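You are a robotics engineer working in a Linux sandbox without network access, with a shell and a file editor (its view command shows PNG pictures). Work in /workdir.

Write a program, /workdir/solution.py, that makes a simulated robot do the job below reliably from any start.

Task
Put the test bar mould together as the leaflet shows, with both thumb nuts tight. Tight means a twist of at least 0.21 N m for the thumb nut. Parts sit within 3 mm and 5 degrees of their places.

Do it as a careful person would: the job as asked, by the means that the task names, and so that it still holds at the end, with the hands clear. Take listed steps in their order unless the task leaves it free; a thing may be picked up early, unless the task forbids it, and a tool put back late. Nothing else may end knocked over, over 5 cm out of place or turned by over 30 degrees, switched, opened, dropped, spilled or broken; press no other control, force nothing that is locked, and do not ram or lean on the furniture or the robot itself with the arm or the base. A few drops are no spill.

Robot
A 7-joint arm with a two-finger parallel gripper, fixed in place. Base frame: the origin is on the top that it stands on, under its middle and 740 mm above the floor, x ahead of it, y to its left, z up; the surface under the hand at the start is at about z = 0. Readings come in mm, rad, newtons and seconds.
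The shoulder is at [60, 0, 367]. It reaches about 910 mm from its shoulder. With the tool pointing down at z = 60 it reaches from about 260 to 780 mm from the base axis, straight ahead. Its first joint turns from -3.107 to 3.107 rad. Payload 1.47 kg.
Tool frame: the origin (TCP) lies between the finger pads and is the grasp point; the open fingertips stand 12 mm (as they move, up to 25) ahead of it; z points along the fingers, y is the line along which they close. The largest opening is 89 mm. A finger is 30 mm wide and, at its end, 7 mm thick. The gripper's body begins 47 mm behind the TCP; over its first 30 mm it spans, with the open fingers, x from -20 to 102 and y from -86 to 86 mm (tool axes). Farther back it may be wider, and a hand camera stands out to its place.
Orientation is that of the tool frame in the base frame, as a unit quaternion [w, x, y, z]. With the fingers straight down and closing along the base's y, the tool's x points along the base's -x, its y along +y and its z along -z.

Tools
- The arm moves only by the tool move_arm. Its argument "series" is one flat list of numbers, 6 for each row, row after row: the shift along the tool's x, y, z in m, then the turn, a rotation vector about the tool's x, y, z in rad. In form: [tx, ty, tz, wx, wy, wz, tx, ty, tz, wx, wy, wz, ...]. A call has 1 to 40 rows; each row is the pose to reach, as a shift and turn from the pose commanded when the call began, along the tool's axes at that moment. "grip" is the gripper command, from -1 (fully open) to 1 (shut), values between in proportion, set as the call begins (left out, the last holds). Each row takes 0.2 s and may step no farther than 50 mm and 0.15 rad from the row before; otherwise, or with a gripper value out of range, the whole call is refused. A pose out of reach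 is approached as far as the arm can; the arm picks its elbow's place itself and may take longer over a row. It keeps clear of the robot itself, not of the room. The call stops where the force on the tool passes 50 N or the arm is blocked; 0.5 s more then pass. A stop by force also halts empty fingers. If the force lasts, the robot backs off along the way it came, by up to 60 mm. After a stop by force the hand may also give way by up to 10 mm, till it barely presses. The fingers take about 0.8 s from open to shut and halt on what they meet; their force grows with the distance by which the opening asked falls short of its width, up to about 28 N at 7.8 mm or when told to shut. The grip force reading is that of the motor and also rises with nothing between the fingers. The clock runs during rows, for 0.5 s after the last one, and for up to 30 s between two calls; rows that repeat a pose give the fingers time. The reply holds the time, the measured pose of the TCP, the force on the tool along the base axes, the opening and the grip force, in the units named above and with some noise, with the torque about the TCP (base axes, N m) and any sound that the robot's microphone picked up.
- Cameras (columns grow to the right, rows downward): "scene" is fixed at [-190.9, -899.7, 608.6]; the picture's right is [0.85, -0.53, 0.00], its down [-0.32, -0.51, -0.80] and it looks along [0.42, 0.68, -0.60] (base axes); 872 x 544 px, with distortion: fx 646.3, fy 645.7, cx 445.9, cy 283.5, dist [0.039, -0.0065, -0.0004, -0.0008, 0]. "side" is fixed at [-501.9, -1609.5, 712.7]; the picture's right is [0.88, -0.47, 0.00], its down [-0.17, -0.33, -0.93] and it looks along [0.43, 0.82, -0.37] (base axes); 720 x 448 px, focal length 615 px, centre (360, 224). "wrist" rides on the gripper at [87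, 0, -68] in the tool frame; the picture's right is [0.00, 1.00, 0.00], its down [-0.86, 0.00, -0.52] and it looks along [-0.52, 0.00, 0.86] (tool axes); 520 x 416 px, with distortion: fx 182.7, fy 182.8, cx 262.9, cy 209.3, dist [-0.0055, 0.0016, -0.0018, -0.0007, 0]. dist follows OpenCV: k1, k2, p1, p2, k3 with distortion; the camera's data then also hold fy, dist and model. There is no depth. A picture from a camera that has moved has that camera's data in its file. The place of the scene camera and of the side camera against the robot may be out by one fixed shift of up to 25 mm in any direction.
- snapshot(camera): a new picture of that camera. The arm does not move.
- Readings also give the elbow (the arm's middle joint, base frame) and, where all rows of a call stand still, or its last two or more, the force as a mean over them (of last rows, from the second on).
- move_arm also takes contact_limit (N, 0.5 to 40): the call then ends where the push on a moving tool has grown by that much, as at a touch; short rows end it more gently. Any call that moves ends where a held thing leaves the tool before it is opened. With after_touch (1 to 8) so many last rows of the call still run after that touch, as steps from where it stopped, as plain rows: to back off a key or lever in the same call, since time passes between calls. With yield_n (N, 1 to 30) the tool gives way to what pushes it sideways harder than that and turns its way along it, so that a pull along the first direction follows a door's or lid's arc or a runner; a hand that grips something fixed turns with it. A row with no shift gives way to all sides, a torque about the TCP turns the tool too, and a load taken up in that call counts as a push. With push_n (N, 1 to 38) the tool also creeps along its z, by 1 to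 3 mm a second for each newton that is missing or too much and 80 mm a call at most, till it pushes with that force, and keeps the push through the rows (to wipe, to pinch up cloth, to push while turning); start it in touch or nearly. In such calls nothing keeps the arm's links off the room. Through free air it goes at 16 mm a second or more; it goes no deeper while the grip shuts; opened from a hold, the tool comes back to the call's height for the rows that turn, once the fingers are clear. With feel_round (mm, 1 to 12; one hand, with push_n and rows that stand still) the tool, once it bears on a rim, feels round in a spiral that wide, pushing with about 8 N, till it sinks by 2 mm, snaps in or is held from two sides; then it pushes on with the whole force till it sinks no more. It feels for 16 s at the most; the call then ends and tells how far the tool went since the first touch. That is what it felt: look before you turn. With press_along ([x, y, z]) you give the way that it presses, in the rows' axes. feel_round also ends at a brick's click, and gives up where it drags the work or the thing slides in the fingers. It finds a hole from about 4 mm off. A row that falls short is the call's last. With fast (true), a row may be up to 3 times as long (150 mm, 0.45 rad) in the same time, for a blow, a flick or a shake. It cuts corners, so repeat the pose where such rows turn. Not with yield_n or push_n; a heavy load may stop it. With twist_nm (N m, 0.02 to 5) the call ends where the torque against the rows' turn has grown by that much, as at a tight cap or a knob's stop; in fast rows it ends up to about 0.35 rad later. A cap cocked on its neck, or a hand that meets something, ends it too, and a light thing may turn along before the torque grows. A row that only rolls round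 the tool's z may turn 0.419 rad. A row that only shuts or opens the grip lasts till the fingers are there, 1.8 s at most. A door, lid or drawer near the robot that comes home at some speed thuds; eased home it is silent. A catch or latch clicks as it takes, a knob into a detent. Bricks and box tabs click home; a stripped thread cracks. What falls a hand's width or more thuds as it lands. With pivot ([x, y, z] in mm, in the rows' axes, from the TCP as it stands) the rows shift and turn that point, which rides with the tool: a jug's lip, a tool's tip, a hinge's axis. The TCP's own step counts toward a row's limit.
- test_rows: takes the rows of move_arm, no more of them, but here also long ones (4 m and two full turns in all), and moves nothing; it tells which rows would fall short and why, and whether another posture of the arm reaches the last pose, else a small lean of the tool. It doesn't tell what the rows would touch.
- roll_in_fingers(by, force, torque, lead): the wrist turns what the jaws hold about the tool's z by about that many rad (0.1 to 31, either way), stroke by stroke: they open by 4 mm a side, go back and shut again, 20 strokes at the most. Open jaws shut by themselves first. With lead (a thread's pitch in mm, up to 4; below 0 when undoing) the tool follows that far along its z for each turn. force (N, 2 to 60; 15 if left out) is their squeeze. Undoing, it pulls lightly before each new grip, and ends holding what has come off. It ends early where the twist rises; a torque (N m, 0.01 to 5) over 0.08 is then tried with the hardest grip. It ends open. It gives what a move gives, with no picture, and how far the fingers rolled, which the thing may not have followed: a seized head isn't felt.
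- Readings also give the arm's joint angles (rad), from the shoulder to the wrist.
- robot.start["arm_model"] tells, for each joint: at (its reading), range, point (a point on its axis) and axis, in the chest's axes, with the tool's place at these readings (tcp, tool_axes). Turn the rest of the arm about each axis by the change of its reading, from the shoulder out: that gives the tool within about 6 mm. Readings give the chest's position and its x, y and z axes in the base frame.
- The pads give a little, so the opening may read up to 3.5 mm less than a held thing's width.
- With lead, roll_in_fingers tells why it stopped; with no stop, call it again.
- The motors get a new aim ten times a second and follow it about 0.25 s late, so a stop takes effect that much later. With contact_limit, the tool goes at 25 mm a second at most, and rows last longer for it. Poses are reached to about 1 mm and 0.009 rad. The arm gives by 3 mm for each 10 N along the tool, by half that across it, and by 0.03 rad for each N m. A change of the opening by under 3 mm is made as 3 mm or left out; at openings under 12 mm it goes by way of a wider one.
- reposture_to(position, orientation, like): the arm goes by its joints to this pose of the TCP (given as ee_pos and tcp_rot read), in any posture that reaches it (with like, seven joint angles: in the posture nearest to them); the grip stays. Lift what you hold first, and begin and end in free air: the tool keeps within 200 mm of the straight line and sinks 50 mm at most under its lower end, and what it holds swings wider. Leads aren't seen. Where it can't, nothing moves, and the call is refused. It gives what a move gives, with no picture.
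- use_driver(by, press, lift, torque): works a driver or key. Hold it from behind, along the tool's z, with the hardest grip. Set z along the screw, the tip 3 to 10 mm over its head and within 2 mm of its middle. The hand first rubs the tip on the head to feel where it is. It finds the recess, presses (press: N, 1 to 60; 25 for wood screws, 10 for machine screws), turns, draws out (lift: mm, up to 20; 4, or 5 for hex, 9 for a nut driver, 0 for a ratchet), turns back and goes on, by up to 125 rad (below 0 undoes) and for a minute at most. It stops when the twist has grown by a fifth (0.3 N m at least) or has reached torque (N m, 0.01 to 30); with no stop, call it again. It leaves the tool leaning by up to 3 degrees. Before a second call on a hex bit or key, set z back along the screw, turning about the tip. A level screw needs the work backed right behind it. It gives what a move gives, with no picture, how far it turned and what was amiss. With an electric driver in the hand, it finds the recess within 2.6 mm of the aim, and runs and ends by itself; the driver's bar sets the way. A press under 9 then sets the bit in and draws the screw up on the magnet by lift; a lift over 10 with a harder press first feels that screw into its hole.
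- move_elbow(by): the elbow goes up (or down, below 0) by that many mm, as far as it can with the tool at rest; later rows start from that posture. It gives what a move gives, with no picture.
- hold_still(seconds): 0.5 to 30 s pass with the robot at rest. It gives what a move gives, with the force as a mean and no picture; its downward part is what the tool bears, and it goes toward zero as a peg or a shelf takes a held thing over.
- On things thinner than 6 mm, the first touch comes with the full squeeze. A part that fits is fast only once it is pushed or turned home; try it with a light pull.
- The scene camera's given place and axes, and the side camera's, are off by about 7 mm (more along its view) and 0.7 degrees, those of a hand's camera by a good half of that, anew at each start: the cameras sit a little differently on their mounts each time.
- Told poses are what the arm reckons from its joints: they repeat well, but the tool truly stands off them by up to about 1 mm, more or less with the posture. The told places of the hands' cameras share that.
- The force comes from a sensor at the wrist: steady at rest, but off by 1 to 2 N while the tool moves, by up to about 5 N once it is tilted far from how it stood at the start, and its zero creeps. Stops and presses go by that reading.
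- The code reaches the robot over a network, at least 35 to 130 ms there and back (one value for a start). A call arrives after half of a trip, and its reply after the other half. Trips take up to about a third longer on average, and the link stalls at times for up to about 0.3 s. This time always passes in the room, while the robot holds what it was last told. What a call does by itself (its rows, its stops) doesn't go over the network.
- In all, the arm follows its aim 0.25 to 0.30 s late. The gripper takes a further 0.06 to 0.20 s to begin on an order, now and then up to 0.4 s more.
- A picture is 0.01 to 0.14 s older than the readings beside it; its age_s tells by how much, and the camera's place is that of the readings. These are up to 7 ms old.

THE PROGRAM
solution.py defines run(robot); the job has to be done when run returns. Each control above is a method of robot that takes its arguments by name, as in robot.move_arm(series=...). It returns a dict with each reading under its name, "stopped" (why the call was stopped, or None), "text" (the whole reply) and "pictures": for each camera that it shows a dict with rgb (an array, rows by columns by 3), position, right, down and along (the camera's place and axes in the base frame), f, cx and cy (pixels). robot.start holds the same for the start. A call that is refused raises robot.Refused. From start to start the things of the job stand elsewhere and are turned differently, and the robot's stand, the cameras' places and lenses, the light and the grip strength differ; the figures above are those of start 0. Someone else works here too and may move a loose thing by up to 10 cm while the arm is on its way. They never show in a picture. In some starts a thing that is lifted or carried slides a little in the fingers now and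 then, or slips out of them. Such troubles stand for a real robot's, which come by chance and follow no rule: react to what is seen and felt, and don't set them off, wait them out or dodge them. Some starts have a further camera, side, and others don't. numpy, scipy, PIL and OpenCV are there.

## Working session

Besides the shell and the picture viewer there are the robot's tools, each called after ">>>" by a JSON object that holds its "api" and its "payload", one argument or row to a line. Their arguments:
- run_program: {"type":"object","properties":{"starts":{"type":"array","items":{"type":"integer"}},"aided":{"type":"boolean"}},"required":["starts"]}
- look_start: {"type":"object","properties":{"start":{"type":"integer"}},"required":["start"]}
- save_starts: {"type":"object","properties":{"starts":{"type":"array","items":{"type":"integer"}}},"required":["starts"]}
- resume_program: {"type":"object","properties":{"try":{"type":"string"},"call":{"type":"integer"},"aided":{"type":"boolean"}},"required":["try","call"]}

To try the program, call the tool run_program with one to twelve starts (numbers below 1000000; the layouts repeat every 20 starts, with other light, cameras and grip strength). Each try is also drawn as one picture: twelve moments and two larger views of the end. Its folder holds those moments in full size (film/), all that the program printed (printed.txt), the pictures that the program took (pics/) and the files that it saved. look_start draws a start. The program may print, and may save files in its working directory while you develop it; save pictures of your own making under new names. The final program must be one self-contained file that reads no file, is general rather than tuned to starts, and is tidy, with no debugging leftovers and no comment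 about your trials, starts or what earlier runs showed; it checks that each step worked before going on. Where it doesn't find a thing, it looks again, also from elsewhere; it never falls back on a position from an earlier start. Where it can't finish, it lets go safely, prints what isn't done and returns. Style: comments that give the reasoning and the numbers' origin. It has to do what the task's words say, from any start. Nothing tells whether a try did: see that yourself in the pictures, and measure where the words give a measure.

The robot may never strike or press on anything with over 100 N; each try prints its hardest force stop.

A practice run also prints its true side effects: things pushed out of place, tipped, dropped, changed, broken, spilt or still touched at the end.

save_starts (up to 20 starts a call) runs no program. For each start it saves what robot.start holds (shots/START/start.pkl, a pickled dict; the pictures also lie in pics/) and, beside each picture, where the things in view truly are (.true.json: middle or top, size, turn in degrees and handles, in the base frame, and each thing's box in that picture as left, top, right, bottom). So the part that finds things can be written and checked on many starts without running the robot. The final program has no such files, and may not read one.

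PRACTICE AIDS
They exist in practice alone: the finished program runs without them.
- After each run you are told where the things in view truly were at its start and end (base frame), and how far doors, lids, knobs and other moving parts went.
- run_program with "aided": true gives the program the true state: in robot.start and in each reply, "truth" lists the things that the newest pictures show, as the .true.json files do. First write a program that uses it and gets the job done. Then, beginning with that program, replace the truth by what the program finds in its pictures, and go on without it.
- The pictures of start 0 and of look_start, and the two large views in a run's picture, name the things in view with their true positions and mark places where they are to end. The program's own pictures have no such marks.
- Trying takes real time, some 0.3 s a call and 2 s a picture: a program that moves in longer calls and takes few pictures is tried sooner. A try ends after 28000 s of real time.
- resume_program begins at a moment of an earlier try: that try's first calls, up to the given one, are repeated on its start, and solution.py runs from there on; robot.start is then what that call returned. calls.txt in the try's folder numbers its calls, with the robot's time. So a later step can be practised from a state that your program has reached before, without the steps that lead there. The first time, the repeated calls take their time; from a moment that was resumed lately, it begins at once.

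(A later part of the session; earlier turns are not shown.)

```bash
cd /workdir && cat src/g_job.py
```

```text
# ------------------------------------------------------------------- the job

# How far a held part may seem off in its own axes: the camera's place is good to
# about 1 mm, and the part can slide and swing between the pads.
IN_HAND = (1, 1.5, 1, 0.002, 0.015, 0.003)
# Larger slides (down) and swings (about the line between the pads) to search from.
SLIDES = list(itertools.product((0, 3, 6, 9), (0, -0.1, 0.1, -0.2, 0.2)))
# The height at which each kind first meets the mould on its way down.
ENTRY = {BAR: STUD_TOP, STRAP: STUD_TOP, NUT: STUD_TOP - 1.5, DIVIDER: PLATE_TOP + BAR_HEIGHT,
         BLOCK: PLATE_TOP + BAR_HEIGHT}
# Chamfers catch an error of about a millimetre. If a part does not go in, it is
# tried again and turned a little; on a second visit, moved that much to each side.
NUDGES = ([pose(), pose(), pose(yaw=0.015), pose(yaw=-0.015)],
          [pose(), pose(1.3), pose(-1.3), pose(0, 1.3), pose(0, -1.3)])
# Forces in N: the least that the sensor tells in a move, a sure touch, and a push
# that beats the friction on a pin.
LIGHT_TOUCH, TOUCH, PUSH = 3.5, 5.0, 13.0
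# Twists in N m. The task asks for 0.21; a third more covers the sensor's error.
TIGHT, TWIST_STOP = 0.28, 0.32
RUN_DOWN = 2 * PI * THREAD_LENGTH / THREAD_PITCH


class Job:
    def __init__(self, robot):
        self.arm = Arm(robot)
        self.robot = robot  #dev
        self.scene = Scene(robot, self.arm)
        self.planner = Planner(self.arm, self.scene)
        # The held part and its plan, and the tool's pose in its frame: as it was
        # grasped, and as last seen.
        self.held = self.plan = self.grasp = self.hold = None
        self.attempts, self.rolled = 0, 0.0
        # What is worth another try; a picture that shows nothing of use can also upset the numerics.
        self.troubles = (Setback, robot.Refused, ValueError, IndexError, cv2.error)

    def note_hold(self, part, hold=None):
        self.held, self.hold = part, hold
        self.arm.load, self.arm.width = (inverse(hold) @ part.shape.solids, part.shape.width) if part else (boxes(), 0)

    def over(self, tool, height=None):
        """A tool pose, raised till all that the hand carries is at a height."""
        short = (height or self.scene.headroom()) - lowest(tool @ self.arm.carried())
        return shifted(tool, z=max(0, short))

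    def travel(self, *line):
        """Go to the carrying height over the first of some tool poses, ready to go through them."""
        try:
            self.arm.travel(self.scene.obstacles(), self.over(backed_off(line[0])), *line)
        except Setback:
            if not self.arm.has_lost_load():
                self.planner.shunned.append(line[0])
            raise

    def rise(self):
        """Up to the carrying height, by way of a side step if the slab is above."""
        low = backed_off(self.arm.aim)
        top = self.over(low)
        for reach, way in itertools.product((0, 25, 50, 90), np.arange(8) * PI / 4):
            x, y = reach * math.cos(way), reach * math.sin(way)
            corners = [low, shifted(low, x, y), shifted(top, x, y)]
            if all(clearance(tool @ self.arm.load, SLAB) > 4 for tool in steps_through(corners, 15, 1)):
                self.arm.move(*(corners if reach else [low, top]), step=15)
                return

    def lower(self, target, force):
        """Down to a little under a tool pose, till the push has grown by a force;
        gives how far short of the pose that was."""
        self.arm.move(shifted(target, z=-1.5), step=2, contact_limit=force)
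        return self.arm.tool[2, 3] - target[2, 3]

    # ---- taking and putting down

    def approach(self, part, hold):
        """Go over a loose part, look at it, and come down to a tool pose in its frame."""
        planned = part.at @ hold
        self.travel(planned)
        view = self.scene.look()
        self.scene.confirm(view, part)
        if distance(planned, part.at @ hold) > 5:
            raise Setback("the %s lies differently than planned for" % part.shape.name)
        target = view.to_arm @ part.at @ hold
        entry = backed_off(target)
        self.arm.move(self.over(entry), self.over(entry, max(50, highest(part.solids) + 10)), step=15)
        # A fingertip may come to rest on what the part lies on.
        if not self.arm.move(entry, target, step=5, contact_limit=6) and self.arm.tool[2, 3] > target[2, 3] + 2.5:
            print(self.arm.stopped)  #dev
            self.planner.shunned.append(planned)
            self.scene.lose(part)
            raise Setback("the fingers did not get to the %s" % part.shape.name)

    def take(self, plan):
        """Pick a part up. It is looked at from above and again between the open
        fingers, since someone may move it while the hand is on its way."""
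        arm, scene, (part, start, hold, _) = self.arm, self.scene, plan
        shape, part.at = part.shape, start
        self.approach(part, hold)
        view, start = scene.look(), part.at
        scene.confirm(view, part, AS_SEEN)
        held_at = inverse(part.at) @ view.tool
        part.at = shifted(start, *(part.at - start)[:2, 3])
        if np.abs(held_at[:2, 3] - hold[:2, 3]).max() > 3.5:
            raise Setback("the %s has shifted" % shape.name)
        arm.grip(0)
        print('grip %.1f' % arm.opening, arm.force, six(inverse(hold) @ held_at))  #dev
        if abs(arm.opening - shape.width) > PAD_GIVE:
            arm.grip(shape.opening)
            scene.lose(part)
            raise Setback("the fingers missed the %s" % shape.name)
        # Closing centres the part and squares it to the pads.
        self.plan, self.attempts = plan, 0
        self.grasp = shifted(hold, *(held_at - hold)[:3, 3] * [1, 0, 1])
        self.note_hold(part, self.grasp)
        scene.loose.remove(part)
        self.rise()

    def look_in_hand(self):
        """A picture that tells the held part's place between the fingers."""
        part, view = self.held, self.scene.look(past_load=False)
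        starts = [shifted(view.tool @ tilted(swing) @ inverse(self.grasp), z=-slide)
                  for slide, swing in SLIDES]
        refit(part, [view], IN_HAND, boxes(), starts, 0.88)
        print('hand', six(self.grasp @ inverse(view.tool) @ part.at), '%.2f %d' % match(part, [view], boxes()), end=' ')  #dev
        self.note_hold(part, inverse(part.at) @ view.tool)
        if distance(self.grasp, self.hold) > 2.5:
            self.grasp = self.hold
        view.mask(part.solids)
        return view

    def release(self, at):
        """Let go of the held part, which is now at a pose, and give it."""
        part = self.held
        self.arm.grip(part.shape.opening)
        self.note_hold(None)
        part.at = at
        self.scene.loose.append(part)
        if isinstance(part.shape, Tipped) and at[2, 2] < 0.5:
            # It has been turned over, and a new look has to tell how it stands now.
            part.shape, part.at = part.shape.onto, at @ part.shape.turn
            self.scene.lose(part)
        self.rise()
        return part

    def set_down(self, places):
        """Put the held part at the easiest of some places in the plate's frame."""
        scene, part = self.scene, self.held
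        # The hold is known to some mm only, so the fingertips may seem to reach under the part.
        raised = shifted(scene.plate.at, z=4)
        for _, place in self.planner.best_places(part.shape, places, raised, self.hold, scene.around()):
            at = scene.plate.at @ place
            self.travel(at @ self.hold)
            self.arm.move(shifted(at @ self.hold, z=25), step=15)
            # It may have slid down in the fingers by some mm.
            if self.lower(shifted(at @ self.hold, z=-2), LIGHT_TOUCH) < 14:
                # A tall part topples if it is pressed down, or if the fingers snap off it.
                self.arm.move(shifted(self.arm.aim, z=1.5))
                self.arm.grip(self.arm.opening + 1.2)
                self.release(at)
                return
            self.rise()
        raise Setback("no place was found to put the %s down" % part.shape.name)

    def stand_in_slot(self, goal):
        """Stand a divider on end in a slot. On its 6 mm foot alone, it is apt to fall as the fingers open."""
        arm, scene = self.arm, self.scene
        self.travel(scene.plate.at @ goal @ self.hold)
        view = scene.look()
        at = view.to_arm @ scene.mould_in([view]) @ goal
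        # The camera can't tell how it has slid or swung in this hold, so it is tried to either side.
        for aside in (0, 1.5, -1.5, 3, -3, 4.5, -4.5):
            target = at @ pose(z=aside) @ self.hold
            arm.move(shifted(target, z=BAR_HEIGHT + 8), step=10)
            short = self.lower(target, LIGHT_TOUCH)
            print('slot', aside, '%.1f' % short, arm.force)  #dev
            if short < BAR_HEIGHT / 2:
                self.release(scene.plate.at @ goal)
                return
            arm.move(shifted(arm.aim, z=8))
        raise Setback("the divider did not go into a slot")

    def put_aside(self):
        part = self.held
        turnings = (False, True) if isinstance(part.shape, Tipped) else (False,)
        self.set_down([place for turning in turnings for place in self.planner.spare_places(part, turning)])

    def drag(self, part):
        """Draw a flat part to a better place, with a fingertip on its top."""
        arm = self.arm
        arm.grip(0)
        hold, shift = self.planner.drag(part)
        print('drag', show(part.at), six(hold), shift.round())  #dev
        self.approach(part, shifted(hold, z=4))
        self.lower(shifted(arm.aim, z=-7), TOUCH)
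        # The arm gives about 2 mm under the 9 N or so that hold the part.
        pressing = shifted(arm.aim, z=-2.5)
        arm.move(pressing, shifted(pressing, *shift), step=8)
        print('drawn', show(arm.tool), arm.force, arm.stopped)  #dev
        self.rise()
        part.at = shifted(part.at, *shift)
        self.scene.lose(part)

    def fetch(self, shape, goals):
        """Take a part so that it can go to one of the goals. One that has fallen over
        is first turned upright, and one that lies badly moved to a better place."""
        scene, planner = self.scene, self.planner
        for _ in range(8):
            scene.search(shape)
            # One that has fallen comes first: it may be in the way of the others.
            fallen = [part for part in scene.lying(shape) if part.shape is not shape or part.at[2, 3] > PLATE_TOP - 3]
            parts = fallen[:1] or scene.lying(shape)
            if not parts:
                raise Setback("no %s was found" % shape.name)
            self.arm.grip(parts[0].shape.opening)
            plan = parts[0].shape is FLAT_DIVIDER and planner.choose(parts, planner.slots(parts[0]), True)
            if plan:
                self.take(plan)
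                self.stand_in_slot(plan.goal)
                continue
            upright = parts[0].shape is shape
            plan = planner.choose(parts, goals if upright else planner.spare_places(parts[0], True), not upright)
            if plan and upright:
                self.take(plan)
                return
            plan = plan or planner.choose(parts, planner.spare_places(parts[0]))
            if plan:
                self.take(plan)
                self.set_down([(0, plan.goal)])
            else:
                self.drag(min(parts, key=lambda part: np.linalg.norm(part.at[:3, 3] - SHOULDER)))
        raise Setback("no way was found to take the %s" % shape.name)

    # ---- putting in

    def measure(self, views):
        """Add a picture to those of this visit to the mould, and give the mould's
        pose as the arm would reach it."""
        views.append(self.look_in_hand())
        return views[-1].to_arm @ self.scene.mould_in([views[0], views[-1]][:len(views)])

    def insert(self, goal):
        """Lower the held part to a pose in the plate's frame, at or over its seat. The
        first look is from over the plate's middle, where edges show on both sides,
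        and a little farther from the robot, where the arm has more room."""
        arm, shape, views = self.arm, self.held.shape, []
        aside = self.scene.plate.at @ shifted(goal, x=-goal[0, 3]) @ self.hold
        outward = aside[:2, 3] - SHOULDER[:2]
        arm.travel(self.scene.obstacles(), self.over(shifted(aside, *(25 * outward / np.linalg.norm(outward)))))
        plate, depth = self.measure(views), ENTRY[shape] - goal[2, 3]
        self.travel(plate @ goal @ self.hold)
        for index, nudge in enumerate(NUDGES[self.attempts > 1]):
            if not arm.move(plate @ pose(z=depth + 5) @ goal @ self.hold, step=5, contact_limit=TOUCH + 2):
                raise Setback("something lies over the %s's place" % shape.name)
            plate = self.measure(views)
            lower = self.hook_in if shape is DIVIDER else self.slip_on
            short = lower(plate @ goal @ nudge, depth)
            print('in short %.1f' % short, arm.force, six(inverse(plate @ goal) @ arm.tool @ inverse(self.hold)), bool(arm.stopped))  #dev
            # After a stop, the hand eases off by up to 2.5 mm. A part that keeps ending
            # a little higher may hang lower than it seems; the look afterwards will tell.
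            if short < min(4 + 3 * index, depth / 2.4):
                return
            arm.move(shifted(arm.aim, z=depth + 5 - short), step=10)
        raise Setback("the %s did not go in" % shape.name)

    def slip_on(self, at, depth):
        """Lower a part with holes onto its pins; gives how far short of `at` it ends."""
        arm, target = self.arm, at @ self.hold
        arm.move(shifted(target, z=depth + 4))
        short = self.lower(target, TOUCH)
        print('down %.1f' % short, end=' ')  #dev
        # Feeling round is for a part on the rim: one on a pin would drag the plate.
        if short > depth - 2.5:
            arm.feel(3, PUSH - 3)
            target[:2, 3], short = arm.tool[:2, 3], arm.tool[2, 3] - target[2, 3]
            print('feel %.1f' % short, arm.stopped and arm.stopped[16:50], end=' ')  #dev
        return self.lower(target, PUSH) if 3.5 < short < depth - 2.5 else short

    def hook_in(self, at, depth):
        """Lower a divider into its slots. It has little play lengthwise and would swing
        in the fingers if one end caught. So one end goes in first, well clear of its
        slot's back, and slides up to that; then the other end comes down."""
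        arm, hand, others = self.arm, hand_boxes(DIVIDER.width), self.scene.solids()

        def dipped(end, along, up, share=1.0):
            # Tilted by 0.11 rad, the ends are 14 mm apart in height; the low one goes 7 mm in.
            corner = pose(end * DIVIDER.length / 2, 0, 7)
            tilt = corner @ tilted(0.11 * end * share) @ inverse(corner)
            return at @ pose(end * along, 0, depth - 7 + up) @ tilt @ self.hold

        ends = sorted((1, -1), key=lambda end: self.planner.effort(dipped(end, 0, 0), hand, others))
        end = next((end for end in ends if arm.can_move(dipped(end, -3, 11), dipped(end, -3, 0),
                                                        dipped(end, 2, 0), at @ self.hold)), None)
        if end is None:
            arm.shunned.append(arm.joints)
            raise Setback("the arm has no room to tilt the divider")
        arm.move(dipped(end, -3, 11), step=10)
        if not arm.move(dipped(end, -3, 0), step=1.5, contact_limit=3.5):
            caught = (arm.tool - dipped(end, -3, 0))[2, 3]
            if caught > 3:
                print('low end caught', end=' ')  #dev
                return depth - 7 + caught
        # The sensor's noise can end a move early; the back is about 1 mm beyond the middle position.
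        for _ in range(2):
            arm.move(dipped(end, 4.5, 0), step=0.5, contact_limit=3)
            # It stays 0.3 mm into the touch, so that the arm's slack can't take it away.
            along = end * at[:3, 0] @ (arm.tool - dipped(end, 0, 0))[:3, 3] + 0.3
            if along > -1:
                break
        print('end', end, 'along %.1f' % along, bool(arm.stopped), end=' ')  #dev
        arm.move(*[dipped(end, along, 0, share) for share in np.linspace(5 / 6, 0, 6)], contact_limit=4)
        print('level', bool(arm.stopped), end=' ')  #dev
        # With both ends in, it goes back to the middle of its play.
        return self.lower(at @ pose(end * (along - 1.3)) @ self.hold, TOUCH + 2)

    def fill(self, shape, seat):
        """Bring a part to its seat. A nut is let go where its thread begins, and a
        divider may be let go part way in if the slab leaves the hand no room."""
        scene = self.scene
        lifts = {NUT: [THREAD_LENGTH], DIVIDER: [0, 4, 8, 12, 15]}.get(shape, [0])
        goals = shape.alike([(z / 3, pose(z=z) @ seat) for z in lifts])
        if self.held and self.attempts != 1:
            # It was on its way to a spare place, or has twice failed to go in with this hold.
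            self.planner.shunned.append(scene.plate.at @ self.plan.goal @ self.plan.hold)
            self.attempts = 0
            self.put_aside()
        if not self.held:
            self.fetch(shape, goals)
        self.attempts += 1
        self.insert(self.plan.goal)
        rest = goals[0][1]
        part = self.release(scene.plate.at @ rest)
        if not scene.seated(part, rest, [scene.look()]):
            scene.lose(part)
            raise Setback("the %s does not sit in its place" % shape.name)
        scene.loose.remove(part)
        scene.place(shape, seat)

    def roll_nut(self, start, end, quick):
        """One stroke between two tool poses; gives the twist on the nut at its end."""
        arm = self.arm
        # Rows may roll fast only if they do nothing else, and a stop leaves the tool a little off the axis.
        on_axis = start @ pose(yaw=heading(inverse(start) @ arm.aim))
        if not np.allclose(on_axis, arm.aim):
            arm.move(on_axis)
        arm.move(start, turn=0.41)
        zero = arm.torque[2]
        arm.grip(0)
        print('grip %.1f' % arm.opening, arm.force, '%.2f' % (arm.torque[2] - zero), end=' ')  #dev
        if abs(arm.opening - NUT.width) > PAD_GIVE:
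            raise Setback("the fingers missed the nut")
        arm.move(end, turn=0.41 if quick else 0.08, twist_nm=TWIST_STOP / 2 if quick else TWIST_STOP)
        self.rolled += max(0.5, angle_between(start, arm.tool))
        print('roll %.1f' % self.rolled, show(arm.tool), arm.force, '%.2f' % (arm.torque[2] - zero), arm.stopped, end=' ')  #dev
        if arm.stopped:
            # A stop lets the arm's spring relax; this winds it up again.
            arm.move(arm.aim @ pose(yaw=0.03))
        print('%.2f' % (arm.torque[2] - zero))  #dev
        return arm.torque[2] - zero

    def tighten(self, seat):
        """Screw a nut down, stroke by stroke, till the wrist measures the twist.
        The strokes are plain rows, which keep the tool on the stud's axis."""
        arm, scene = self.arm, self.scene
        arm.grip(NUT.opening)
        line = self.planner.stroke(seat)
        self.travel(*line)
        view = scene.look()
        stud = view.to_arm @ scene.mould_in([view]) @ seat
        start, end = (shifted(tool, *(stud - scene.plate.at @ seat)[:3, 3]) for tool in line)
        arm.move(self.over(start))
        if not arm.move(start, step=4, contact_limit=TOUCH):
            raise Setback("the fingers did not get round the nut")
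        twisted = 0.0
        while twisted < TIGHT:
            if self.rolled > 2.2 * RUN_DOWN:
                raise Setback("the nut turns on and on")
            try:
                # A stop takes 0.3 s, so the pace is slow wherever the nut may be nearly down.
                twisted = self.roll_nut(start, end, self.rolled < RUN_DOWN - 6 and twisted < 0.1)
            finally:
                arm.grip(NUT.opening)
        self.rise()
        if not scene.seated(Part(NUT, scene.plate.at @ seat), seat, [scene.look()]):
            raise Setback("the nut is not down on its strap")

    # ---- the whole

    def get_clear(self):
        """Get the hand back into free air, and take note of a part that has fallen."""
        arm, part = self.arm, self.held
        if arm.has_lost_load():
            part.at = arm.tool @ inverse(self.hold)
            print('! dropped', part.shape.name, part.at[:3, 3].round())  #dev
            self.scene.lost.append(part)
            self.note_hold(None)
        if lowest(arm.aim @ arm.carried()) < self.scene.headroom() - 5:
            self.rise()

    def recover(self):
        self.get_clear()
        if self.scene.mould_in_doubt:
            self.scene.find_mould_again()

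    def persist(self, step, *arguments):
        """Do a step, and again after each setback."""
        self.arm.shunned, self.planner.shunned, self.rolled = [], [], 0.0
        for attempt in range(12):
            try:
                if attempt:
                    self.recover()
                return step(*arguments)
            except self.troubles as trouble:
                print("Trying again:", trouble)
                if not isinstance(trouble, self.troubles[:2]): import traceback; print('! unsound', traceback.format_exc()[-600:])  #dev
                dump(self, 'setback')  #dev
        raise Setback("it went wrong twelve times")

    def complete(self, shape, places):
        """Do one step of the leaflet, till a look from all sides finds it done."""
        for _ in range(4):
            for seat in self.scene.vacant(shape, places):
                dump(self, shape.name)  #dev
                self.persist(self.fill, shape, seat)
                if shape is NUT:
                    dump(self, 'tighten')  #dev
                    self.persist(self.tighten, seat)
            # A nut has been looked at once tight, and must not be pulled at.
            if shape is not NUT:
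                dump(self, 'inspect')  #dev
                self.persist(self.scene.inspect, shape)
            if not self.scene.vacant(shape, places):
                return
        raise Setback("one would not stay in its place")

    def put_down_here(self):
        """The last resort: straight down to a touch, and open."""
        self.lower(at_height(self.arm.aim, self.arm.carried(), 0), TOUCH)
        self.release(self.arm.tool @ inverse(self.hold))

    def let_go(self):
        """Leave things safe: a held part on the table, the hand open and clear."""
        for step in (self.put_aside, self.put_aside, self.put_down_here, None):
            with contextlib.suppress(*self.troubles):
                self.get_clear()
                if self.held and step:
                    step()
        with contextlib.suppress(*self.troubles):
            high = shifted(self.arm.aim, z=60)
            if self.arm.can_move(high):
                self.arm.move(high)


def run(robot):
    job, steps = Job(robot), seats()
    try:
        job.persist(job.scene.survey)
        while steps:
            if any(kind is steps[min(1, len(steps) - 1)][0] for kind, _ in job.scene.placed) and len(steps) > 1 or not job.scene.vacant(*steps[0]) and TAG not in ('inspect', 'tighten'): steps.pop(0); continue  #dev
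            if TAG == 'tighten': job.persist(job.tighten, job.scene.placed[-1][1])  #dev
            job.complete(*steps[0])
            steps.pop(0)
        print("Done: the mould is together and both thumb nuts are tight.")
    except job.troubles as trouble:
        if not isinstance(trouble, job.troubles[:2]): import traceback; print('! unsound', traceback.format_exc()[-600:])  #dev
        print("Not done: the %s (%s)." % (", ".join(shape.name + "s" for shape, _ in steps), trouble))
    job.let_go()
```

```bash
cd /workdir && cat src/e_scene.py
```

```text
# ----------------------------------------------------------------- the scene

TABLE = boxes((-1500, 1500, -1500, 1500, -50, 0))
# The stand's foot under the slab.
FOOT = boxes((-110, 80, -80, 160, 0, 68))
# A wall may stand right behind the leaflet's foot (in its frame).
WALL = boxes((-1000, 1000, 200, 300, 0, 1000))
# Well over the leaflet, which at 265 mm is the tallest thing on the table.
SURVEY_HEIGHT = 350.0
COUNTS = {shape: len(places) for shape, places in seats()}
# How far a part's pose may be off in its own axes before a fit, for fit().
ON_TABLE = (3, 3, 0, 0, 0, 0.03)
# From close by, the arm's errors also seem to lift and tilt things a little.
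AS_SEEN = (3, 3, 1.5, 0.004, 0.004, 0.02)


class Scene:
    """What is known to be where, and the looking that tells it. `placed` lists the
    (shape, seat) of the parts in the mould, `lost` parts as they were last seen."""

    def __init__(self, robot, arm):
        self.robot, self.arm = robot, arm
        self.told_mount, self.mount = None, np.eye(4)
        self.plate = self.leaflet = self.holder = None
        self.loose, self.placed, self.lost = [], [], []
        self.mould_in_doubt = False
        self.random = np.random.default_rng(0)

    def solids(self, *without):
        parts = [self.plate, self.leaflet, self.holder, *self.loose]
        return solids_of(part for part in parts if part and part not in without)

    def around(self, *parts):
        """What the hand must not touch when it handles some parts."""
        return joined(self.solids(*parts), self.leaflet.at @ WALL)

    def obstacles(self):
        # Until the leaflet is found, it may stand anywhere.
        return joined(TABLE, self.around(), solids_of(self.lost)) if self.leaflet else shifted(TABLE, z=275)

    def headroom(self):
        """The height at which fingertips and loads travel: 20 mm over the studs and the parts."""
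        return max(STUD_TOP, highest(solids_of(self.loose + self.lost))) + 20

    def snapshot(self):
        return View(self.robot.snapshot(camera="wrist")["pictures"]["wrist"])

    def mounted(self, view):
        view.eye = view.told @ self.mount
        view.mask_hand(view.told @ inverse(self.told_mount), self.arm.opening)
        return view

    def look(self, past_load=True):
        view = self.mounted(self.snapshot())
        if past_load and len(self.arm.load):
            view.mask(view.tool @ self.arm.load)
        # Pictures and readings place the tool up to 1 mm apart.
        view.to_arm = self.arm.tool @ inverse(view.tool)
        return view

    def look_at(self, target, away, earlier, slant):
        """A picture of a point from about `away` mm, if possible with the camera on
        another side than in the earlier views. A slant view tells heights better."""
        options = []
        for yaw, pitch, far in itertools.product(np.arange(12) * PI / 6, (0.3, 0, -0.3, -0.6), (1, 1.4)):
            tool = pointing_down(0, 0, 0, yaw, pitch)
            # The fingers hide the picture's lower part, so aim above its middle.
            tool[:3, 3] = target - carry(tool @ self.told_mount, [0, -0.3 * far * away, far * away])
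            if clearance(tool @ self.arm.carried(), joined(self.obstacles(), stand_boxes(tool))) < 25:
                continue
            eye = carry(tool, self.told_mount[:3, 3])
            blind = hidden(eye, target + ring(0, 0, 0, 0.3 * away)[:, :3], joined(stand_boxes(tool), self.solids()), 70).mean()
            alike = [math.cos(yaw - heading(view.tool)) for view in earlier]
            cost = self.arm.strain(tool) + 6 * blind + 0.7 * sum(alike) + 2 * pitch ** 2 + 5 * far
            if slant:
                # Some chance in the choice makes a second search differ from the first.
                close = [0.7 - np.linalg.norm(eye - view.eye[:3, 3]) / away for view in earlier]
                cost += 2.2 * pitch + 1.5 * max([0, *alike]) + 9 * max([0, *close]) + self.random.uniform(0, 0.5)
            options.append((cost, tool))
        for _, tool in sorted(options, key=lambda option: option[0])[:6]:
            try:
                self.arm.travel(self.obstacles(), tool)
                return self.look()
            except Setback:
                continue
        raise Setback("no place to look at %s from" % np.round(target))

    def look_from_sides(self, target, away, count=3, slant=True):
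        """Some pictures of a point, as far as they can be had."""
        views = []
        for _ in range(count):
            with contextlib.suppress(Setback):
                views.append(self.look_at(target, away, views, slant))
        return views

    def look_round(self, x, y):
        """Three pictures from high above a place, a third of a turn apart. They
        also give a first calibration of the camera."""
        views, mounts, yaw = [], [], heading(self.arm.aim)
        for turn in (0, 2 * PI / 3, -2 * PI / 3):
            self.arm.travel(self.obstacles(), pointing_down(x, y, SURVEY_HEIGHT, yaw + turn))
            views.append(self.snapshot())
            mounts.append(untwist(inverse(self.arm.tool) @ views[-1].told))
        self.told_mount = twist(np.mean(mounts, 0))
        self.mount = mount_by_fingers([self.mounted(view) for view in views])
        return [self.mounted(view) for view in views]

    def spot(self, shape, views, centre, radius, wanted=1, cell=2.0):
        """Up to `wanted` new parts of a shape that the views show, best first."""
        others, found, chosen = joined(SLAB, self.solids()), [], []
        for at, mistake in itertools.product(seek(shape, views, centre, radius, others, cell, 12 + 4 * wanted),
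                                             [pose(), *MISTAKES.get(shape, [])]):
            part = Part(shape, at @ mistake)
            if self.plausible(part, views, others):
                # Plate and leaflet come first, when the camera's tilt is not yet well known.
                fit([part], views, (2 * cell, 2 * cell, 0, 0, 0, 0.1), others, mount=None if self.leaflet else self.mount)
                share, count = match(part, views, others)
                # Few visible samples can match by chance.
                found.append((share * count / (count + len(shape.sketch) / 2), part))
        found.sort(key=lambda pair: -pair[0])
        for merit, part in found:
            # Shadows and the furniture's edges match up to 0.55, and 0.65 for the row's long lines.
            if merit > {ROW: 0.7, PLATE: 0.5, LEAFLET: 0.5}.get(shape, 0.6) and clearance(part.solids, solids_of(chosen)) > 0:
                chosen.append(part)
        print('spot', shape.name, wanted, ' '.join('%.2f' % m for m, p in found if p in chosen or clearance(p.solids, solids_of(chosen)) > 0)[:30])  #dev
        return chosen[:wanted]

    def plausible(self, part, views, others):
        """Not inside something else, and right in colour; a leaflet faces the plate."""
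        if clearance(part.solids, joined(FOOT, others)) < -3:
            return False
        if part.shape is LEAFLET:
            return carry(inverse(part.at), self.plate.at[:3, 3])[1] < 0
        return right_colour(part, views, others)

    def find_plate(self):
        """Look round from above the hand's start, then from in front of the arm."""
        start = self.arm.aim[:2, 3]
        self.arm.move(pointing_down(*start, SURVEY_HEIGHT, heading(self.arm.aim)), opening=FULL_OPENING)
        for place in (start, (380, 0), (300, -250), (300, 250)):
            views = self.look_round(*place)
            for self.plate in self.spot(PLATE, views, place, 520, cell=3):
                self.calibrate(views)
                return views
        raise Setback("the base plate was not found")

    def find_leaflet(self, views):
        for target in ([0, 0, 0], [0, 200, 0], [0, -200, 0]):
            views += self.look_from_sides(carry(self.plate.at, target), 400, 2, slant=False)
            self.calibrate(views)
            for self.leaflet in self.spot(LEAFLET, views, self.plate.at[:2, 3], 360, cell=4):
                self.note_fixtures()
                return
        raise Setback("the leaflet, which the hand has to keep clear of, was not found")

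    def note_fixtures(self):
        # The forearm stays over the mould's height everywhere.
        self.arm.fixtures = joined(SLAB, shifted(TABLE, z=PLATE_TOP + BAR_HEIGHT), self.leaflet.solids, self.leaflet.at @ WALL)

    def orient_plate(self, views):
        """The outline leaves a half turn open; the short pins, which stand out
        from the smooth top, settle it."""
        pins = np.array([[(x, y, PLATE_TOP + z) for z in (3, 8, 13)] for x, y in SHORT_PINS])
        turns = [self.plate.at, self.plate.at @ pose(yaw=PI)]
        contrasts = [cv2.GaussianBlur(view.tensor[..., ::2].sum(2), (0, 0), 1) for view in views]
        evidence = [sum(np.log(0.01 + np.sqrt(view.sample(busy, view.pixels(carry(at, pins)))).mean(1)).sum()
                        for view, busy in zip(views, contrasts)) for at in turns]
        print('pins', np.round(evidence, 1))  #dev
        self.plate.at = turns[int(np.argmax(evidence))]

    def lying(self, shape):
        return [part for part in self.loose if part.shape.kind is shape]

    def missing(self, shape):
        return COUNTS[shape] - len(self.lying(shape)) - sum(kind is shape for kind, _ in self.placed)

    def place(self, shape, seat):
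        self.placed.append((shape, seat))
        self.plate.shape = assembled(self.placed)

    def collect(self, views, shape):
        """Add the missing parts of a shape that the views show."""
        if shape is not DIVIDER:
            self.loose += self.spot(shape, views, self.plate.at[:2, 3], 620, self.missing(shape))
            return
        for row in self.spot(ROW, views, self.plate.at[:2, 3], 620):
            self.holder = Part(HOLDER, row.at)
            self.loose += [Part(DIVIDER, row.at @ at) for at in IN_HOLDER]

    def calibrate(self, views):
        """Solve for the camera's seat on the hand, with all that is found so far."""
        for _ in range(2):
            self.mount = fit([self.plate] + self.loose, views, ON_TABLE,
                             joined(SLAB, self.solids(self.plate, self.holder, *self.loose)), mount=self.mount)

    def survey(self):
        """Find the plate and the leaflet from high up, then the parts from lower down,
        with more views for as long as one is missing."""
        self.plate = self.leaflet = self.holder = None
        self.loose = []
        far, near = self.find_plate(), []
        self.find_leaflet(far)
        for again in (False, True, True):
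            if any(map(self.missing, COUNTS)):
                near += [view for x, away in ((-320, 280), (0, 210), (320, 280))
                         for view in self.look_from_sides(carry(self.plate.at, [x, 0, 0]), away, 2, slant=again)]
                self.take_stock(far, near)
        self.outline_table()

    def outline_table(self):
        """The table reaches at least as far as the things on it."""
        corners = [carry(box, [(x, y, -1) for x, y in oblong(1, 1)]) for box in self.solids()]
        self.arm.table = cv2.convexHull(np.vstack([SHOULDER, *corners])[:, :2].astype(np.float32))

    def take_stock(self, far, near):
        """The plainest parts come first: they improve the calibration that the others need."""
        self.calibrate(far + near)
        self.orient_plate(far[-2:] + near)
        for shape in filter(self.missing, (DIVIDER, STRAP, BLOCK, BAR, NUT)):
            self.collect(near, shape)
            self.calibrate(far + near)
        print('mount', six(self.mount), 'plate', show(self.plate.at), [self.missing(shape) for shape in COUNTS])  #dev

    def confirm(self, view, target, spread=ON_TABLE):
        """Fit a loose part and its neighbours in a new view. Those that should show
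        but don't are taken off the list, to be searched for."""
        near = [part for part in self.loose if distance(part.at, target.at) < 200]
        for part in near:
            others, before = joined(SLAB, self.solids(part, self.holder)), part.at
            fit([part], [view], spread, others)
            share, count = match(part, [view], others)
            if part is target: print('confirm %.2f %d' % (share, count), six(inverse(before) @ part.at), len(near))  #dev
            # From above, too little shows of a part on end to tell.
            least_share, least_count = (0.55, 30 * part.shape.on_end) if part is target else (0.3, len(part.shape.sketch) / 2)
            if part is not target or share < least_share:
                part.at = before
            if share < least_share and count >= least_count:
                print('lost', part.shape.name, show(before), '%.2f %d' % (share, count))  #dev
                self.lose(part)
        if any(part not in self.loose for part in near):
            raise Setback("a part is no longer where it was")

    def lose(self, part):
        self.loose.remove(part)
        self.lost.append(part)

    def evidence(self, part, views, others):
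        """Fit a guess at a fallen part. Gives by how many edge samples it beats the
        65 in a hundred that a wrong guess can match, and whether it rests on something."""
        shape, (length, width, height) = part.shape, part.shape.size
        rest = min([0, *LEANING.get(shape, [])], key=lambda pitch: abs(math.sin(pitch) + part.at[2, 0]))
        leans = np.abs(part.at[2, :3] - tilted(rest)[2, :3]).max() > 0.005
        fit([part], views, (4, 4, 4, leans * 6 / max(width, height), leans * 5 / max(length, height), 5 / length), others)
        if shape is LYING_NUT:
            # It is round, so its y can be taken to be level.
            axis = pose(z=height / 2)
            part.at = part.at @ axis @ tilted(0, -math.atan2(*part.at[2, 1:3])) @ inverse(axis)
        if leans and clearance(part.solids, joined(FOOT, others)) > 3:
            # With nothing to lean on, it can only rest on the table.
            level = at_height(levelled(part.at) @ tilted(rest), shape.solids, 0)
            part.at = shifted(level, *(part.solids - level @ shape.solids)[0, :2, 3])
            return self.evidence(part, views, others)
        solid, (share, count) = joined(TABLE, FOOT, others), match(part, views, others)
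        # It can't be inside anything, but for pins in its holes, its ends in slots and a millimetre's error.
        if overlap(part.solids, solid) > 0.25 or not right_colour(part, views, others):
            return -math.inf, False
        # Two more free angles always match a little better; the shaded sides of a part on end show less.
        return (count * (share - 0.65 - 0.04 * leans + 0.08 * shape.on_end - 0.6 * spill(part, views)),
                clearance(part.solids, solid) < 3 and lowest(part.solids) > -3 and part.at[2, 2] > 0.6)

    def sifted(self, kind, views):
        """Some views with all left out that can't be a missing part of a kind."""
        others = joined(SLAB, self.solids())
        alike = self.lying(kind) + [Part(kind, self.plate.at @ seat) for shape, seat in self.placed if shape is kind]
        return [view.only(kind.colour, solids_of(alike) if kind.colour in VIVID else others, others) for view in views]

    def recognise(self, kind, views, centre, radius, expected=None):
        """The parts of a kind that some views may show round a place, in any stance,
        best first. Round an `expected` one, they may also lean and lie higher up."""
        if not views:
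            return []
        others = joined(SLAB, self.solids())
        views = self.sifted(kind, views)
        field = EdgeField(views, centre, radius, kind.radius + 25, np.arange(0, 100 if expected else 70, 3.0), others, 3)

        def rate(guesses, trust=1.0):
            return sorted(((trust * merit, rests, part) for part in guesses
                           for merit, rests in [self.evidence(part, views, others)]), key=lambda entry: -entry[0])

        def near(part):
            sway = np.array([1, 1, 0]) * (part.at[2, 2] < 0.9999) + [0, 0, 1]
            return [Part(part.shape, shifted(part.at @ twist(np.r_[0, 0, 0, turn * sway * 2 / part.shape.radius]), *shift * 2.5))
                    for shift, turn in self.random.normal(0, 1, (8, 2, 3))]

        rated = rate(Part(shape, at @ mistake) for shape in STANCES[kind] for at in seek_fallen(shape, field, bool(expected))
                     for mistake in [pose(), *MISTAKES.get(shape, [])])
        # A fit can end on a neighbouring edge, so the best guesses are tried again from close by.
        for best in (4, 3, 2):
            rated = sorted(rated + rate(guess for _, _, part in rated[:best] for guess in near(part)), key=lambda entry: -entry[0])
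        if expected:
            # It is believed over a near tie, such as between a lying block's two ends. On end
            # in a slot, a divider leans by up to 0.055 rad.
            leaning = [Part(expected.shape, expected.at @ tilted(0, lean)) for lean in (-0.05, -0.02, 0.02, 0.05)]
            rated += rate(near(expected) + leaning * expected.shape.on_end, 1.25)
        rated = sorted(((merit, part) for merit, rests, part in rated if rests and merit > 10), key=lambda pair: -pair[0])
        print('recognise', kind.name, np.round(centre), len(views), [('%.0f' % m, p.shape.name[-7:], '%.2f' % match(p, views, others)[0], six(p.at)) for m, p in rated[:1] + [r for r in rated if r[1].shape is not rated[0][1].shape or distance(r[1].at, rated[0][1].at) > 6][:1]])  #dev
        for _, part in rated:
            if lowest(part.solids) < 3:
                part.at = at_height(part.at, part.shape.solids, 0)
        return [part for _, part in rated]

    def add_found(self, parts):
        self.loose += parts[:1]
        self.lost = [part for part in self.lost if self.missing(part.shape.kind)]

    def glimpses(self, kind, views, centre, radius):
        """The places round a centre where some views seem to show a missing part of a kind."""
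        if kind.colour in VIVID:
            return splashes(self.sifted(kind, views), centre, radius, joined(SLAB, self.solids()))
        return [part.solids[0, :3, 3] for part in self.recognise(kind, views, centre, radius)[:1]]

    def follow_up(self, kind, views, centre):
        """Look closely at each place within reach where some views seem to show a missing part."""
        for place in self.glimpses(kind, views, centre, 330) if views else ():
            print('glimpse', kind.name, place.round())  #dev
            if self.missing(kind) and np.linalg.norm(place - SHOULDER) < REACH:
                close = self.look_from_sides(place, 180)
                self.add_found(self.recognise(kind, close, place[:2], 55 + kind.radius / 2, Part(kind, pose(*place))))

    def search(self, shape):
        """Look for each lost part round the place where it was last seen: a person moves
        things by up to 100 mm, and they mostly fall less far. Those of a shape that are
        still missing are sought all over the table."""
        for last in list(self.lost):
            kind, centre = last.shape.kind, last.at[:2, 3]
            if self.missing(kind):
                views = self.look_from_sides(np.r_[centre, 15 + last.shape.height / 2], 200)
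                found = self.recognise(kind, views, centre, 115, last)
                self.add_found(found)
                if not found:
                    self.follow_up(kind, views, centre)
        for x in (0, -350, 350):
            if self.missing(shape):
                centre = carry(self.plate.at, [x, 0, 0])
                self.follow_up(shape, self.look_from_sides(centre, 300), centre[:2])

    def mould_in(self, views):
        """The mould's pose as some views have it. It stands loose, so it may have slid."""
        mould, others = Part(self.plate.shape, self.plate.at), joined(SLAB, self.solids(self.plate))
        slides = [pose(x, y, 0, yaw) for x, y, yaw in itertools.product((0, -5, 5), (0, -5, 5), (0, -0.05, 0.05))]
        share = refit(mould, views, AS_SEEN, others, self.plate.at @ slides, 0.7)
        print('plate', six(inverse(self.plate.at) @ mould.at), '%.2f %d' % match(mould, views[-1:], others))  #dev
        if share < 0.55:
            self.mould_in_doubt = True
            raise Setback("the mould is not where it was")
        if distance(self.plate.at, mould.at) > 3 or angle_between(self.plate.at, mould.at) > 0.02:
            self.plate.at = pose(*mould.at[:2, 3], 0, heading(mould.at))
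        return mould.at

    def find_mould_again(self):
        views, old = self.look_from_sides(self.plate.at[:3, 3], 280), self.plate.at
        mould, others = Part(self.plate.shape, old), joined(SLAB, self.solids(self.plate))
        found = seek(PLATE, views, old[:2, 3], 130, others) if views else []
        # The outline leaves a half turn open; the nearer heading is the likelier.
        starts = [min(at, at @ pose(yaw=PI), key=lambda at: angle_between(at, old)) for at in found]
        if refit(mould, views, ON_TABLE, others, [old] + starts, 0.8) < 0.55:
            raise Setback("the mould was not found again")
        print('mould again', show(old), show(mould.at))  #dev
        self.plate.at, self.mould_in_doubt = mould.at, False

    def sits(self, part, seat, views):
        """Whether some views show a part at a pose in the plate's frame. It is also
        looked for higher up and aslant, where it may have stuck."""
        expected = self.mould_in(views) @ seat
        starts = [expected @ twist([0, 0, lift, 0, tilt, 0]) for lift in range(0, 33, 4)
                  for tilt in (0, 0.08, -0.08, 0.16, -0.16) if abs(tilt) * part.shape.length / 2 < lift + 2]
        share = refit(part, views, (1, 1, 1, 0.005, 0.01, 0.02), joined(SLAB, self.solids(part)), starts, 0.75)
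        print('sits', part.shape.name, six(inverse(expected) @ part.at), '%.2f' % share)  #dev
        # The task allows 3 mm and 0.087 rad.
        return share > 0.5 and distance(part.at, expected) < 2.9 and angle_between(part.at, expected) < 0.06

    def seated(self, part, seat, views):
        """As sits(), but a second look from close by has the last word against a part."""
        return self.sits(part, seat, views) or self.sits(part, seat, self.look_from_sides((self.plate.at @ seat)[:3, 3], 170))

    def vacant(self, shape, places):
        """The seats still to fill. Those near the robot are the hardest, so they come
        first and get the choice of parts."""
        return sorted((seat for seat in places if not any(kind is shape and distance(at, seat) < 1 for kind, at in self.placed)),
                      key=lambda seat: (self.plate.at @ seat)[0, 3])

    def inspect(self, shape):
        """Look at the parts of one step from three sides. Any that doesn't sit counts as loose again."""
        views = self.look_from_sides(carry(self.plate.at, [0, 0, PLATE_TOP]), 200)
        self.mould_in(views)
        for seat in [seat for kind, seat in self.placed if kind is shape]:
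            self.placed = [entry for entry in self.placed if entry[1] is not seat]
            self.plate.shape = assembled(self.placed)
            self.loose.append(Part(shape, self.plate.at @ seat))
            if self.seated(self.loose[-1], seat, views):
                self.loose.pop()
                self.place(shape, seat)
            else:
                print('! unseated', shape.name)  #dev
                self.lose(self.loose[-1])
```

```bash
cd /workdir && cat core.py dev_run.py dev_drop.py && ls runs/049_start62 | head -60 && awk '$2>1315 && $2<1340' runs/049_start62/calls.txt | cut -c1-150
```

```text
import glob,pickle
for _f in sorted(glob.glob('/workdir/src/[a-y]_*.py')): exec(compile(open(_f).read(),_f,'exec'))
np.set_printoptions(precision=3,suppress=True,linewidth=170)
def overlay(view,parts,others=None,sc=2,crop=None):
    im=cv2.resize(view.rgb[:,:,::-1],None,fx=sc,fy=sc,interpolation=cv2.INTER_CUBIC)
    m=cv2.resize(view.clear,None,fx=sc,fy=sc,interpolation=cv2.INTER_NEAREST)
    cs,_=cv2.findContours(m,cv2.RETR_LIST,cv2.CHAIN_APPROX_NONE); cv2.drawContours(im,cs,-1,(255,0,255),1)
    for p in parts:
        o=joined(solids_of(q for q in parts if q is not p),boxes() if others is None else others)
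        pl,f,n,w=view.edges(p,1.5,o); at=view.pixels(carry(p.at,pl)); ok=(np.abs(((at-f)*n).sum(1))<1)&(w>.3)
        for u,k in zip(at,ok): cv2.circle(im,tuple(int(round(x*16)) for x in (u+.5)*sc-.5),16,(0,255,0) if k else (0,0,255),-1,cv2.LINE_AA,4)
    if crop: im=im[crop[1]*sc:crop[3]*sc,crop[0]*sc:crop[2]*sc]
    return im
import json,os
NOM=np.eye(4); NOM[:3,:3]=np.array([[0,1,0],[-0.8563,0,-0.5165],[-0.5165,0,0.8563]]).T; NOM[:3,3]=[86.6,0,-68]
def load_view(png,opening=89,mount=None):
    p=json.load(open(png[:-4]+'.json')); p['rgb']=cv2.imread(png)[:,:,::-1].copy(); v=View(p)
    if mount is not None: v.eye=v.told@mount
    if 'wrist' in png: v.mask_hand(v.told@inverse(NOM),opening)
    return v
def wrist_files(run): return sorted(glob.glob(run+'/pics/*_wrist.png'),key=lambda f:int(os.path.basename(f).split('_')[0]))[1:]
def show(a): return '(%.1f,%.1f,%.1f|%.1f)'%(*a[:3,3],math.degrees(heading(a)))
NAMES={'slotted end bar':BAR,'clamp strap':STRAP,'divider strip':DIVIDER,'stop block':BLOCK,'thumb nut':NUT}
PLATES={1:(240,150,-90),5:(550,-240,180),7:(240,50,-90),9:(240,-150,-90),10:(240,-200,-90),15:(240,-150,-90)}
def truth(i):
    T={}
    for c in ['scene','wrist','side']:
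        for t in json.load(open(f'/workdir/shots/{i%20}/pics/000_{c}.true.json'))['things']: T[(t['name'],tuple(t['centre']))]=t
    P=[];plate=leaf=None
    for t in T.values():
        x,y=t['centre'][:2]; a=math.radians(t['yaw'])
        if t['name'] in NAMES:
            sh=NAMES[t['name']]; P.append(Part(sh,pose(x,y,HOLDER_FLOOR if sh is DIVIDER else 0,a+(PI/2 if sh in (BAR,STRAP) else 0))))
        if t['name']=='mould base plate': plate=Part(PLATE,pose(x,y,0,a))
        if t['name']=='leaflet': leaf=Part(LEAFLET,pose(x,y,0,a)@pose(0,-96.5))
    if plate is None: x,y,a=PLATES[i%20]; plate=Part(PLATE,pose(x,y,0,math.radians(a)))
    return plate,leaf,P
def start_of(run): return int(run.rstrip('/').split('start')[-1])
SH={s.name:s for s in (PLATE,HOLDER,LEAFLET,*[x for v in STANCES.values() for x in v+[v[1].onto]])}
def state(run,t): return pickle.load(open(f'{run}/state_{t}.pkl','rb'))
def pic_index(run,t): return sum(1 for l in open(run+'/calls.txt') if l.split()[-1]=='snapshot' and float(l.split()[1])<t+0.15)
def st_view(run,S,i,opening):
    f=wrist_files(run)[i]; p=json.load(open(f[:-4]+'.json')); p['rgb']=cv2.imread(f)[:,:,::-1].copy(); v=View(p); v.eye=v.told@S['m']; v.mask_hand(v.told@inverse(S['t']),opening); return v

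import pickle, base64, re
STATE = None; TAG = ''; JOB = []
import builtins, io
def print(*a, **k):
    f = io.StringIO(); builtins.print(*a, **k, file=f); t = f.getvalue()
    open('log.txt', 'a').write(t)
    if t.startswith(('Not', 'Done', '! slip', '! uns')): builtins.print(t[:150].rstrip())
class Counted:
    refs = 0; truths = []
    def __init__(s, r): s.r, s.start, s.Refused, s.time, s.truth = r, r.start, r.Refused, r.start['time_s'], {}; s.last = r.start
    def __getattr__(s, n):
        def f(**k):
            try: out = getattr(s.r, n)(**k)
            except s.Refused as e:
                s.refs += 1; s.refs < 8 and print('REF', *([np.round(k['position']), np.round(k['like'], 1), np.round(s.last['joint angles'], 1)] if 'like' in k else [n, str(e)[:200]])); raise
            if 'left the tool' in str(out.get('stopped')) or n != 'test_rows' and re.search('thud|click|crack|sound|heard', out.get('text', '')): print('! slip?', n, out['time_s'], np.round(s.last['ee_pos']), np.round(out['ee_pos']), out['finger_gap'], re.findall('.{0,20}(?:thud|click|crack|sound|heard).{0,30}', out['text']))
            if n == 'reposture_to' and (out['stopped'] or np.abs(np.array(out['joint angles']) - k['like']).max() > 0.25): print('OFF', np.round(s.last['joint angles'], 2), 'like', np.round(k['like'], 2), 'got', np.round(out['joint angles'], 2), np.round(k['position']), np.round(out['ee_pos']))
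            if n == 'snapshot': s.truths = (s.truths + [out.get('truth', [])])[-3:]
            s.time = out.get('time_s', s.time); s.last = out if 'joint angles' in out else s.last
            return out
        return f
SH = {s.name: s for s in (PLATE, HOLDER, LEAFLET, *[x for v in STANCES.values() for x in v + [v[1].onto]])}
def dump(job, tag=''):
    sc = job.scene; d = lambda p: p and (p.shape.name, p.at)
    pickle.dump(dict(m=sc.mount, t=sc.told_mount, one=[d(p) for p in (sc.plate, sc.leaflet, sc.holder, job.held)], loose=[d(p) for p in sc.loose],
                     placed=[(k.name, a) for k, a in sc.placed], aim=job.arm.aim, lost=[d(p) for p in sc.lost], opening=job.arm.opening, attempts=job.attempts, hold=job.hold, tag=tag, table=job.arm.table, plan=job.plan and tuple(job.plan)[1:]), open('state_%.1f.pkl' % job.robot.time, 'wb'))
    print('== %s @%.1f' % (tag, job.robot.time), job.robot.refs or ''); job.robot.refs = 0
def restore(job):
    s = pickle.loads(base64.b64decode(STATE)); sc = job.scene; u = lambda p: p and Part(SH[p[0]], p[1])
    sc.mount, sc.told_mount, job.arm.aim, job.hold = s['m'], s['t'], s['aim'], s['hold']
    sc.plate, sc.leaflet, sc.holder, job.held = map(u, s['one']); sc.loose = [u(p) for p in s['loose']]; [sc.place(SH[k], a) for k, a in s['placed']]
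    global TAG; TAG = s.get('tag', ''); job.note_hold(job.held, job.hold); job.plan = s.get('plan') and Plan(job.held, *s['plan'])
    job.grasp = job.hold; sc.survey = lambda: None; sc.lost = [u(p) for p in s.get('lost', [])]; job.attempts = s.get('attempts', 0)
    sc.outline_table(); sc.note_fixtures()
    if s.get('table') is not None: job.arm.table = s['table']
    if TAG == 'setback': job.recover()
_Job = Job
def Job(robot):
    if STATE: robot.start.setdefault('arm_model', {'range': RANGE})
    job = _Job(Counted(robot)); JOB.append(job)
    if STATE: restore(job)
    return job
_recognise = Scene.recognise
def recognise(self, kind, views, centre, radius, expected=None):
    R = _recognise(self, kind, views, centre, radius, expected); job = JOB[0]; dump(job, 'rec')
    pickle.dump((kind.name, len(views), centre, radius, expected and (expected.shape.name, expected.at), job.robot.truths), open('rec_%.1f.pkl' % job.robot.time, 'wb'))
    T = {tuple(t['centre']): t for T in job.robot.truths for t in T if kind.name.split()[-1] in t['name']}
    known = [carry(p.at, [0, 0, kind.height / 2]) for p in self.loose] + [carry(self.plate.at @ a, [0, 0, kind.height / 2]) for k, a in self.placed]
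    print('  true', [(list(map(int, c)), int(t['yaw']), t.get('tilt')) for c, t in T.items() if min([np.linalg.norm(k - c) for k in known], default=99) > 5], 'found', R and R[0].solids[0][:3, 3].round())
    return R
Scene.recognise = recognise
_measure = _Job.measure
def measure(self, views):
    plate = _measure(self, views); part = self.arm.tool @ inverse(self.hold); sh = self.held.shape
    T = self.robot.truths[-1]; est = carry(part, [0, 0, sh.height / 2])
    mine = [t for t in T if sh.name.split()[-1] in t['name'] and np.linalg.norm(est - t['centre']) < 8]; base = [t for t in T if 'base plate' in t['name']]
    if mine and base:
        e = (np.array(mine[0]['centre']) - base[0]['centre']) - (est - carry(plate, [0, 0, 32.5]))
        print('AIM', sh.name.split()[-1], len(views), (levelled(self.arm.tool)[:3, :3].T @ e).round(2), end=' | ')
    return plate
_Job.measure = measure

import zlib
INJ = dict(k=None, rg=None, seen=set())
P_DROP, P_TILT, SEED = {BAR: 0.15, DIVIDER: 0.25, BLOCK: 0.5, STRAP: 0.5, NUT: 0.6}, 0.4, 1
_take, _go = _Job.take, Arm.go
def take(self, plan):
    rg = INJ['rg'] = INJ['rg'] or np.random.default_rng(SEED + zlib.crc32(np.array(self.robot.start['ee_pos']).tobytes()))
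    n = len(self.scene.placed); INJ['k'] = None; INJ['job'] = self
    if n not in INJ['seen'] and rg.random() < P_DROP[plan.part.shape.kind]:
        INJ['k'] = rg.uniform(0, 1) * distance(plan.start, self.scene.plate.at @ plan.goal); INJ['to'] = self.scene.plate.at @ plan.goal
    INJ['seen'].add(n); _take(self, plan)
def go(self, goal, posture):
    _go(self, goal, posture)
    if self.width and INJ['k'] is not None and np.linalg.norm((self.aim @ inverse(INJ['job'].hold) - INJ['to'])[:2, 3]) < max(INJ['k'], 60):
        INJ['k'] = None; rg = INJ['rg']; back = self.aim; kind = INJ['job'].held.shape; t = (0, 0)
        if rg.random() < P_TILT:
            t = (rg.uniform(0, 0.9) * (kind.length < 50), rg.choice([-1, 1]) * rg.uniform(0.25, 0.8))
            aim = at_height(back @ tilted(*t), self.carried(), 88)
            if clearance(aim @ self.carried(), joined(stand_boxes(aim), INJ['job'].scene.obstacles())) > 10 and self.can_move(aim, back): self.move(aim)
            else: t = (0, 0)
        print('inject', kind.name, np.round(t, 2), (self.aim @ inverse(INJ['job'].hold))[:3, 3].round(), 'in plate', (inverse(INJ['job'].scene.plate.at) @ self.aim @ inverse(INJ['job'].hold))[:2, 3].round())
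        self.grip(self.width + 14); self.move(back); self.grip(0)
_Job.take, Arm.go = take, go
calls.txt
film
film.png
log.txt
pics
printed.txt
rec_1036.7.pkl
rec_1055.9.pkl
rec_1119.7.pkl
rec_1313.7.pkl
rec_1355.3.pkl
rec_1395.3.pkl
rec_1440.2.pkl
rec_1477.9.pkl
rec_1519.8.pkl
rec_1561.0.pkl
rec_1601.1.pkl
rec_1637.1.pkl
rec_1671.6.pkl
rec_1713.6.pkl
rec_254.4.pkl
rec_324.0.pkl
rec_387.4.pkl
rec_487.3.pkl
rec_521.4.pkl
rec_542.6.pkl
rec_567.0.pkl
rec_647.4.pkl
rec_708.1.pkl
rec_792.0.pkl
rec_961.6.pkl
solution.py
state_1020.5.pkl
state_1036.7.pkl
state_1055.9.pkl
state_111.7.pkl
state_1119.7.pkl
state_1159.0.pkl
state_1192.1.pkl
state_1200.9.pkl
state_1240.8.pkl
state_1273.3.pkl
state_1283.3.pkl
state_1302.9.pkl
state_1313.7.pkl
state_1334.1.pkl
state_1355.3.pkl
state_1378.4.pkl
state_1395.3.pkl
state_1415.9.pkl
state_1440.2.pkl
state_1461.9.pkl
state_1477.9.pkl
state_150.6.pkl
state_1500.6.pkl
state_1519.8.pkl
state_1541.1.pkl
state_156.4.pkl
state_1561.0.pkl
state_1581.1.pkl
847 1324.2 s move_arm
848 1325.8 s test_rows
849 1325.8 s test_rows
850 1327.0 s reposture_to
851 1328.1 s reposture_to
852 1329.2 s reposture_to
853 1330.4 s reposture_to
854 1331.6 s reposture_to
855 1332.8 s reposture_to
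856 1334.1 s reposture_to
857 1334.1 s test_rows
858 1334.1 s snapshot
859 1335.9 s reposture_to
860 1337.3 s reposture_to
861 1338.5 s reposture_to
862 1339.7 s reposture_to
```

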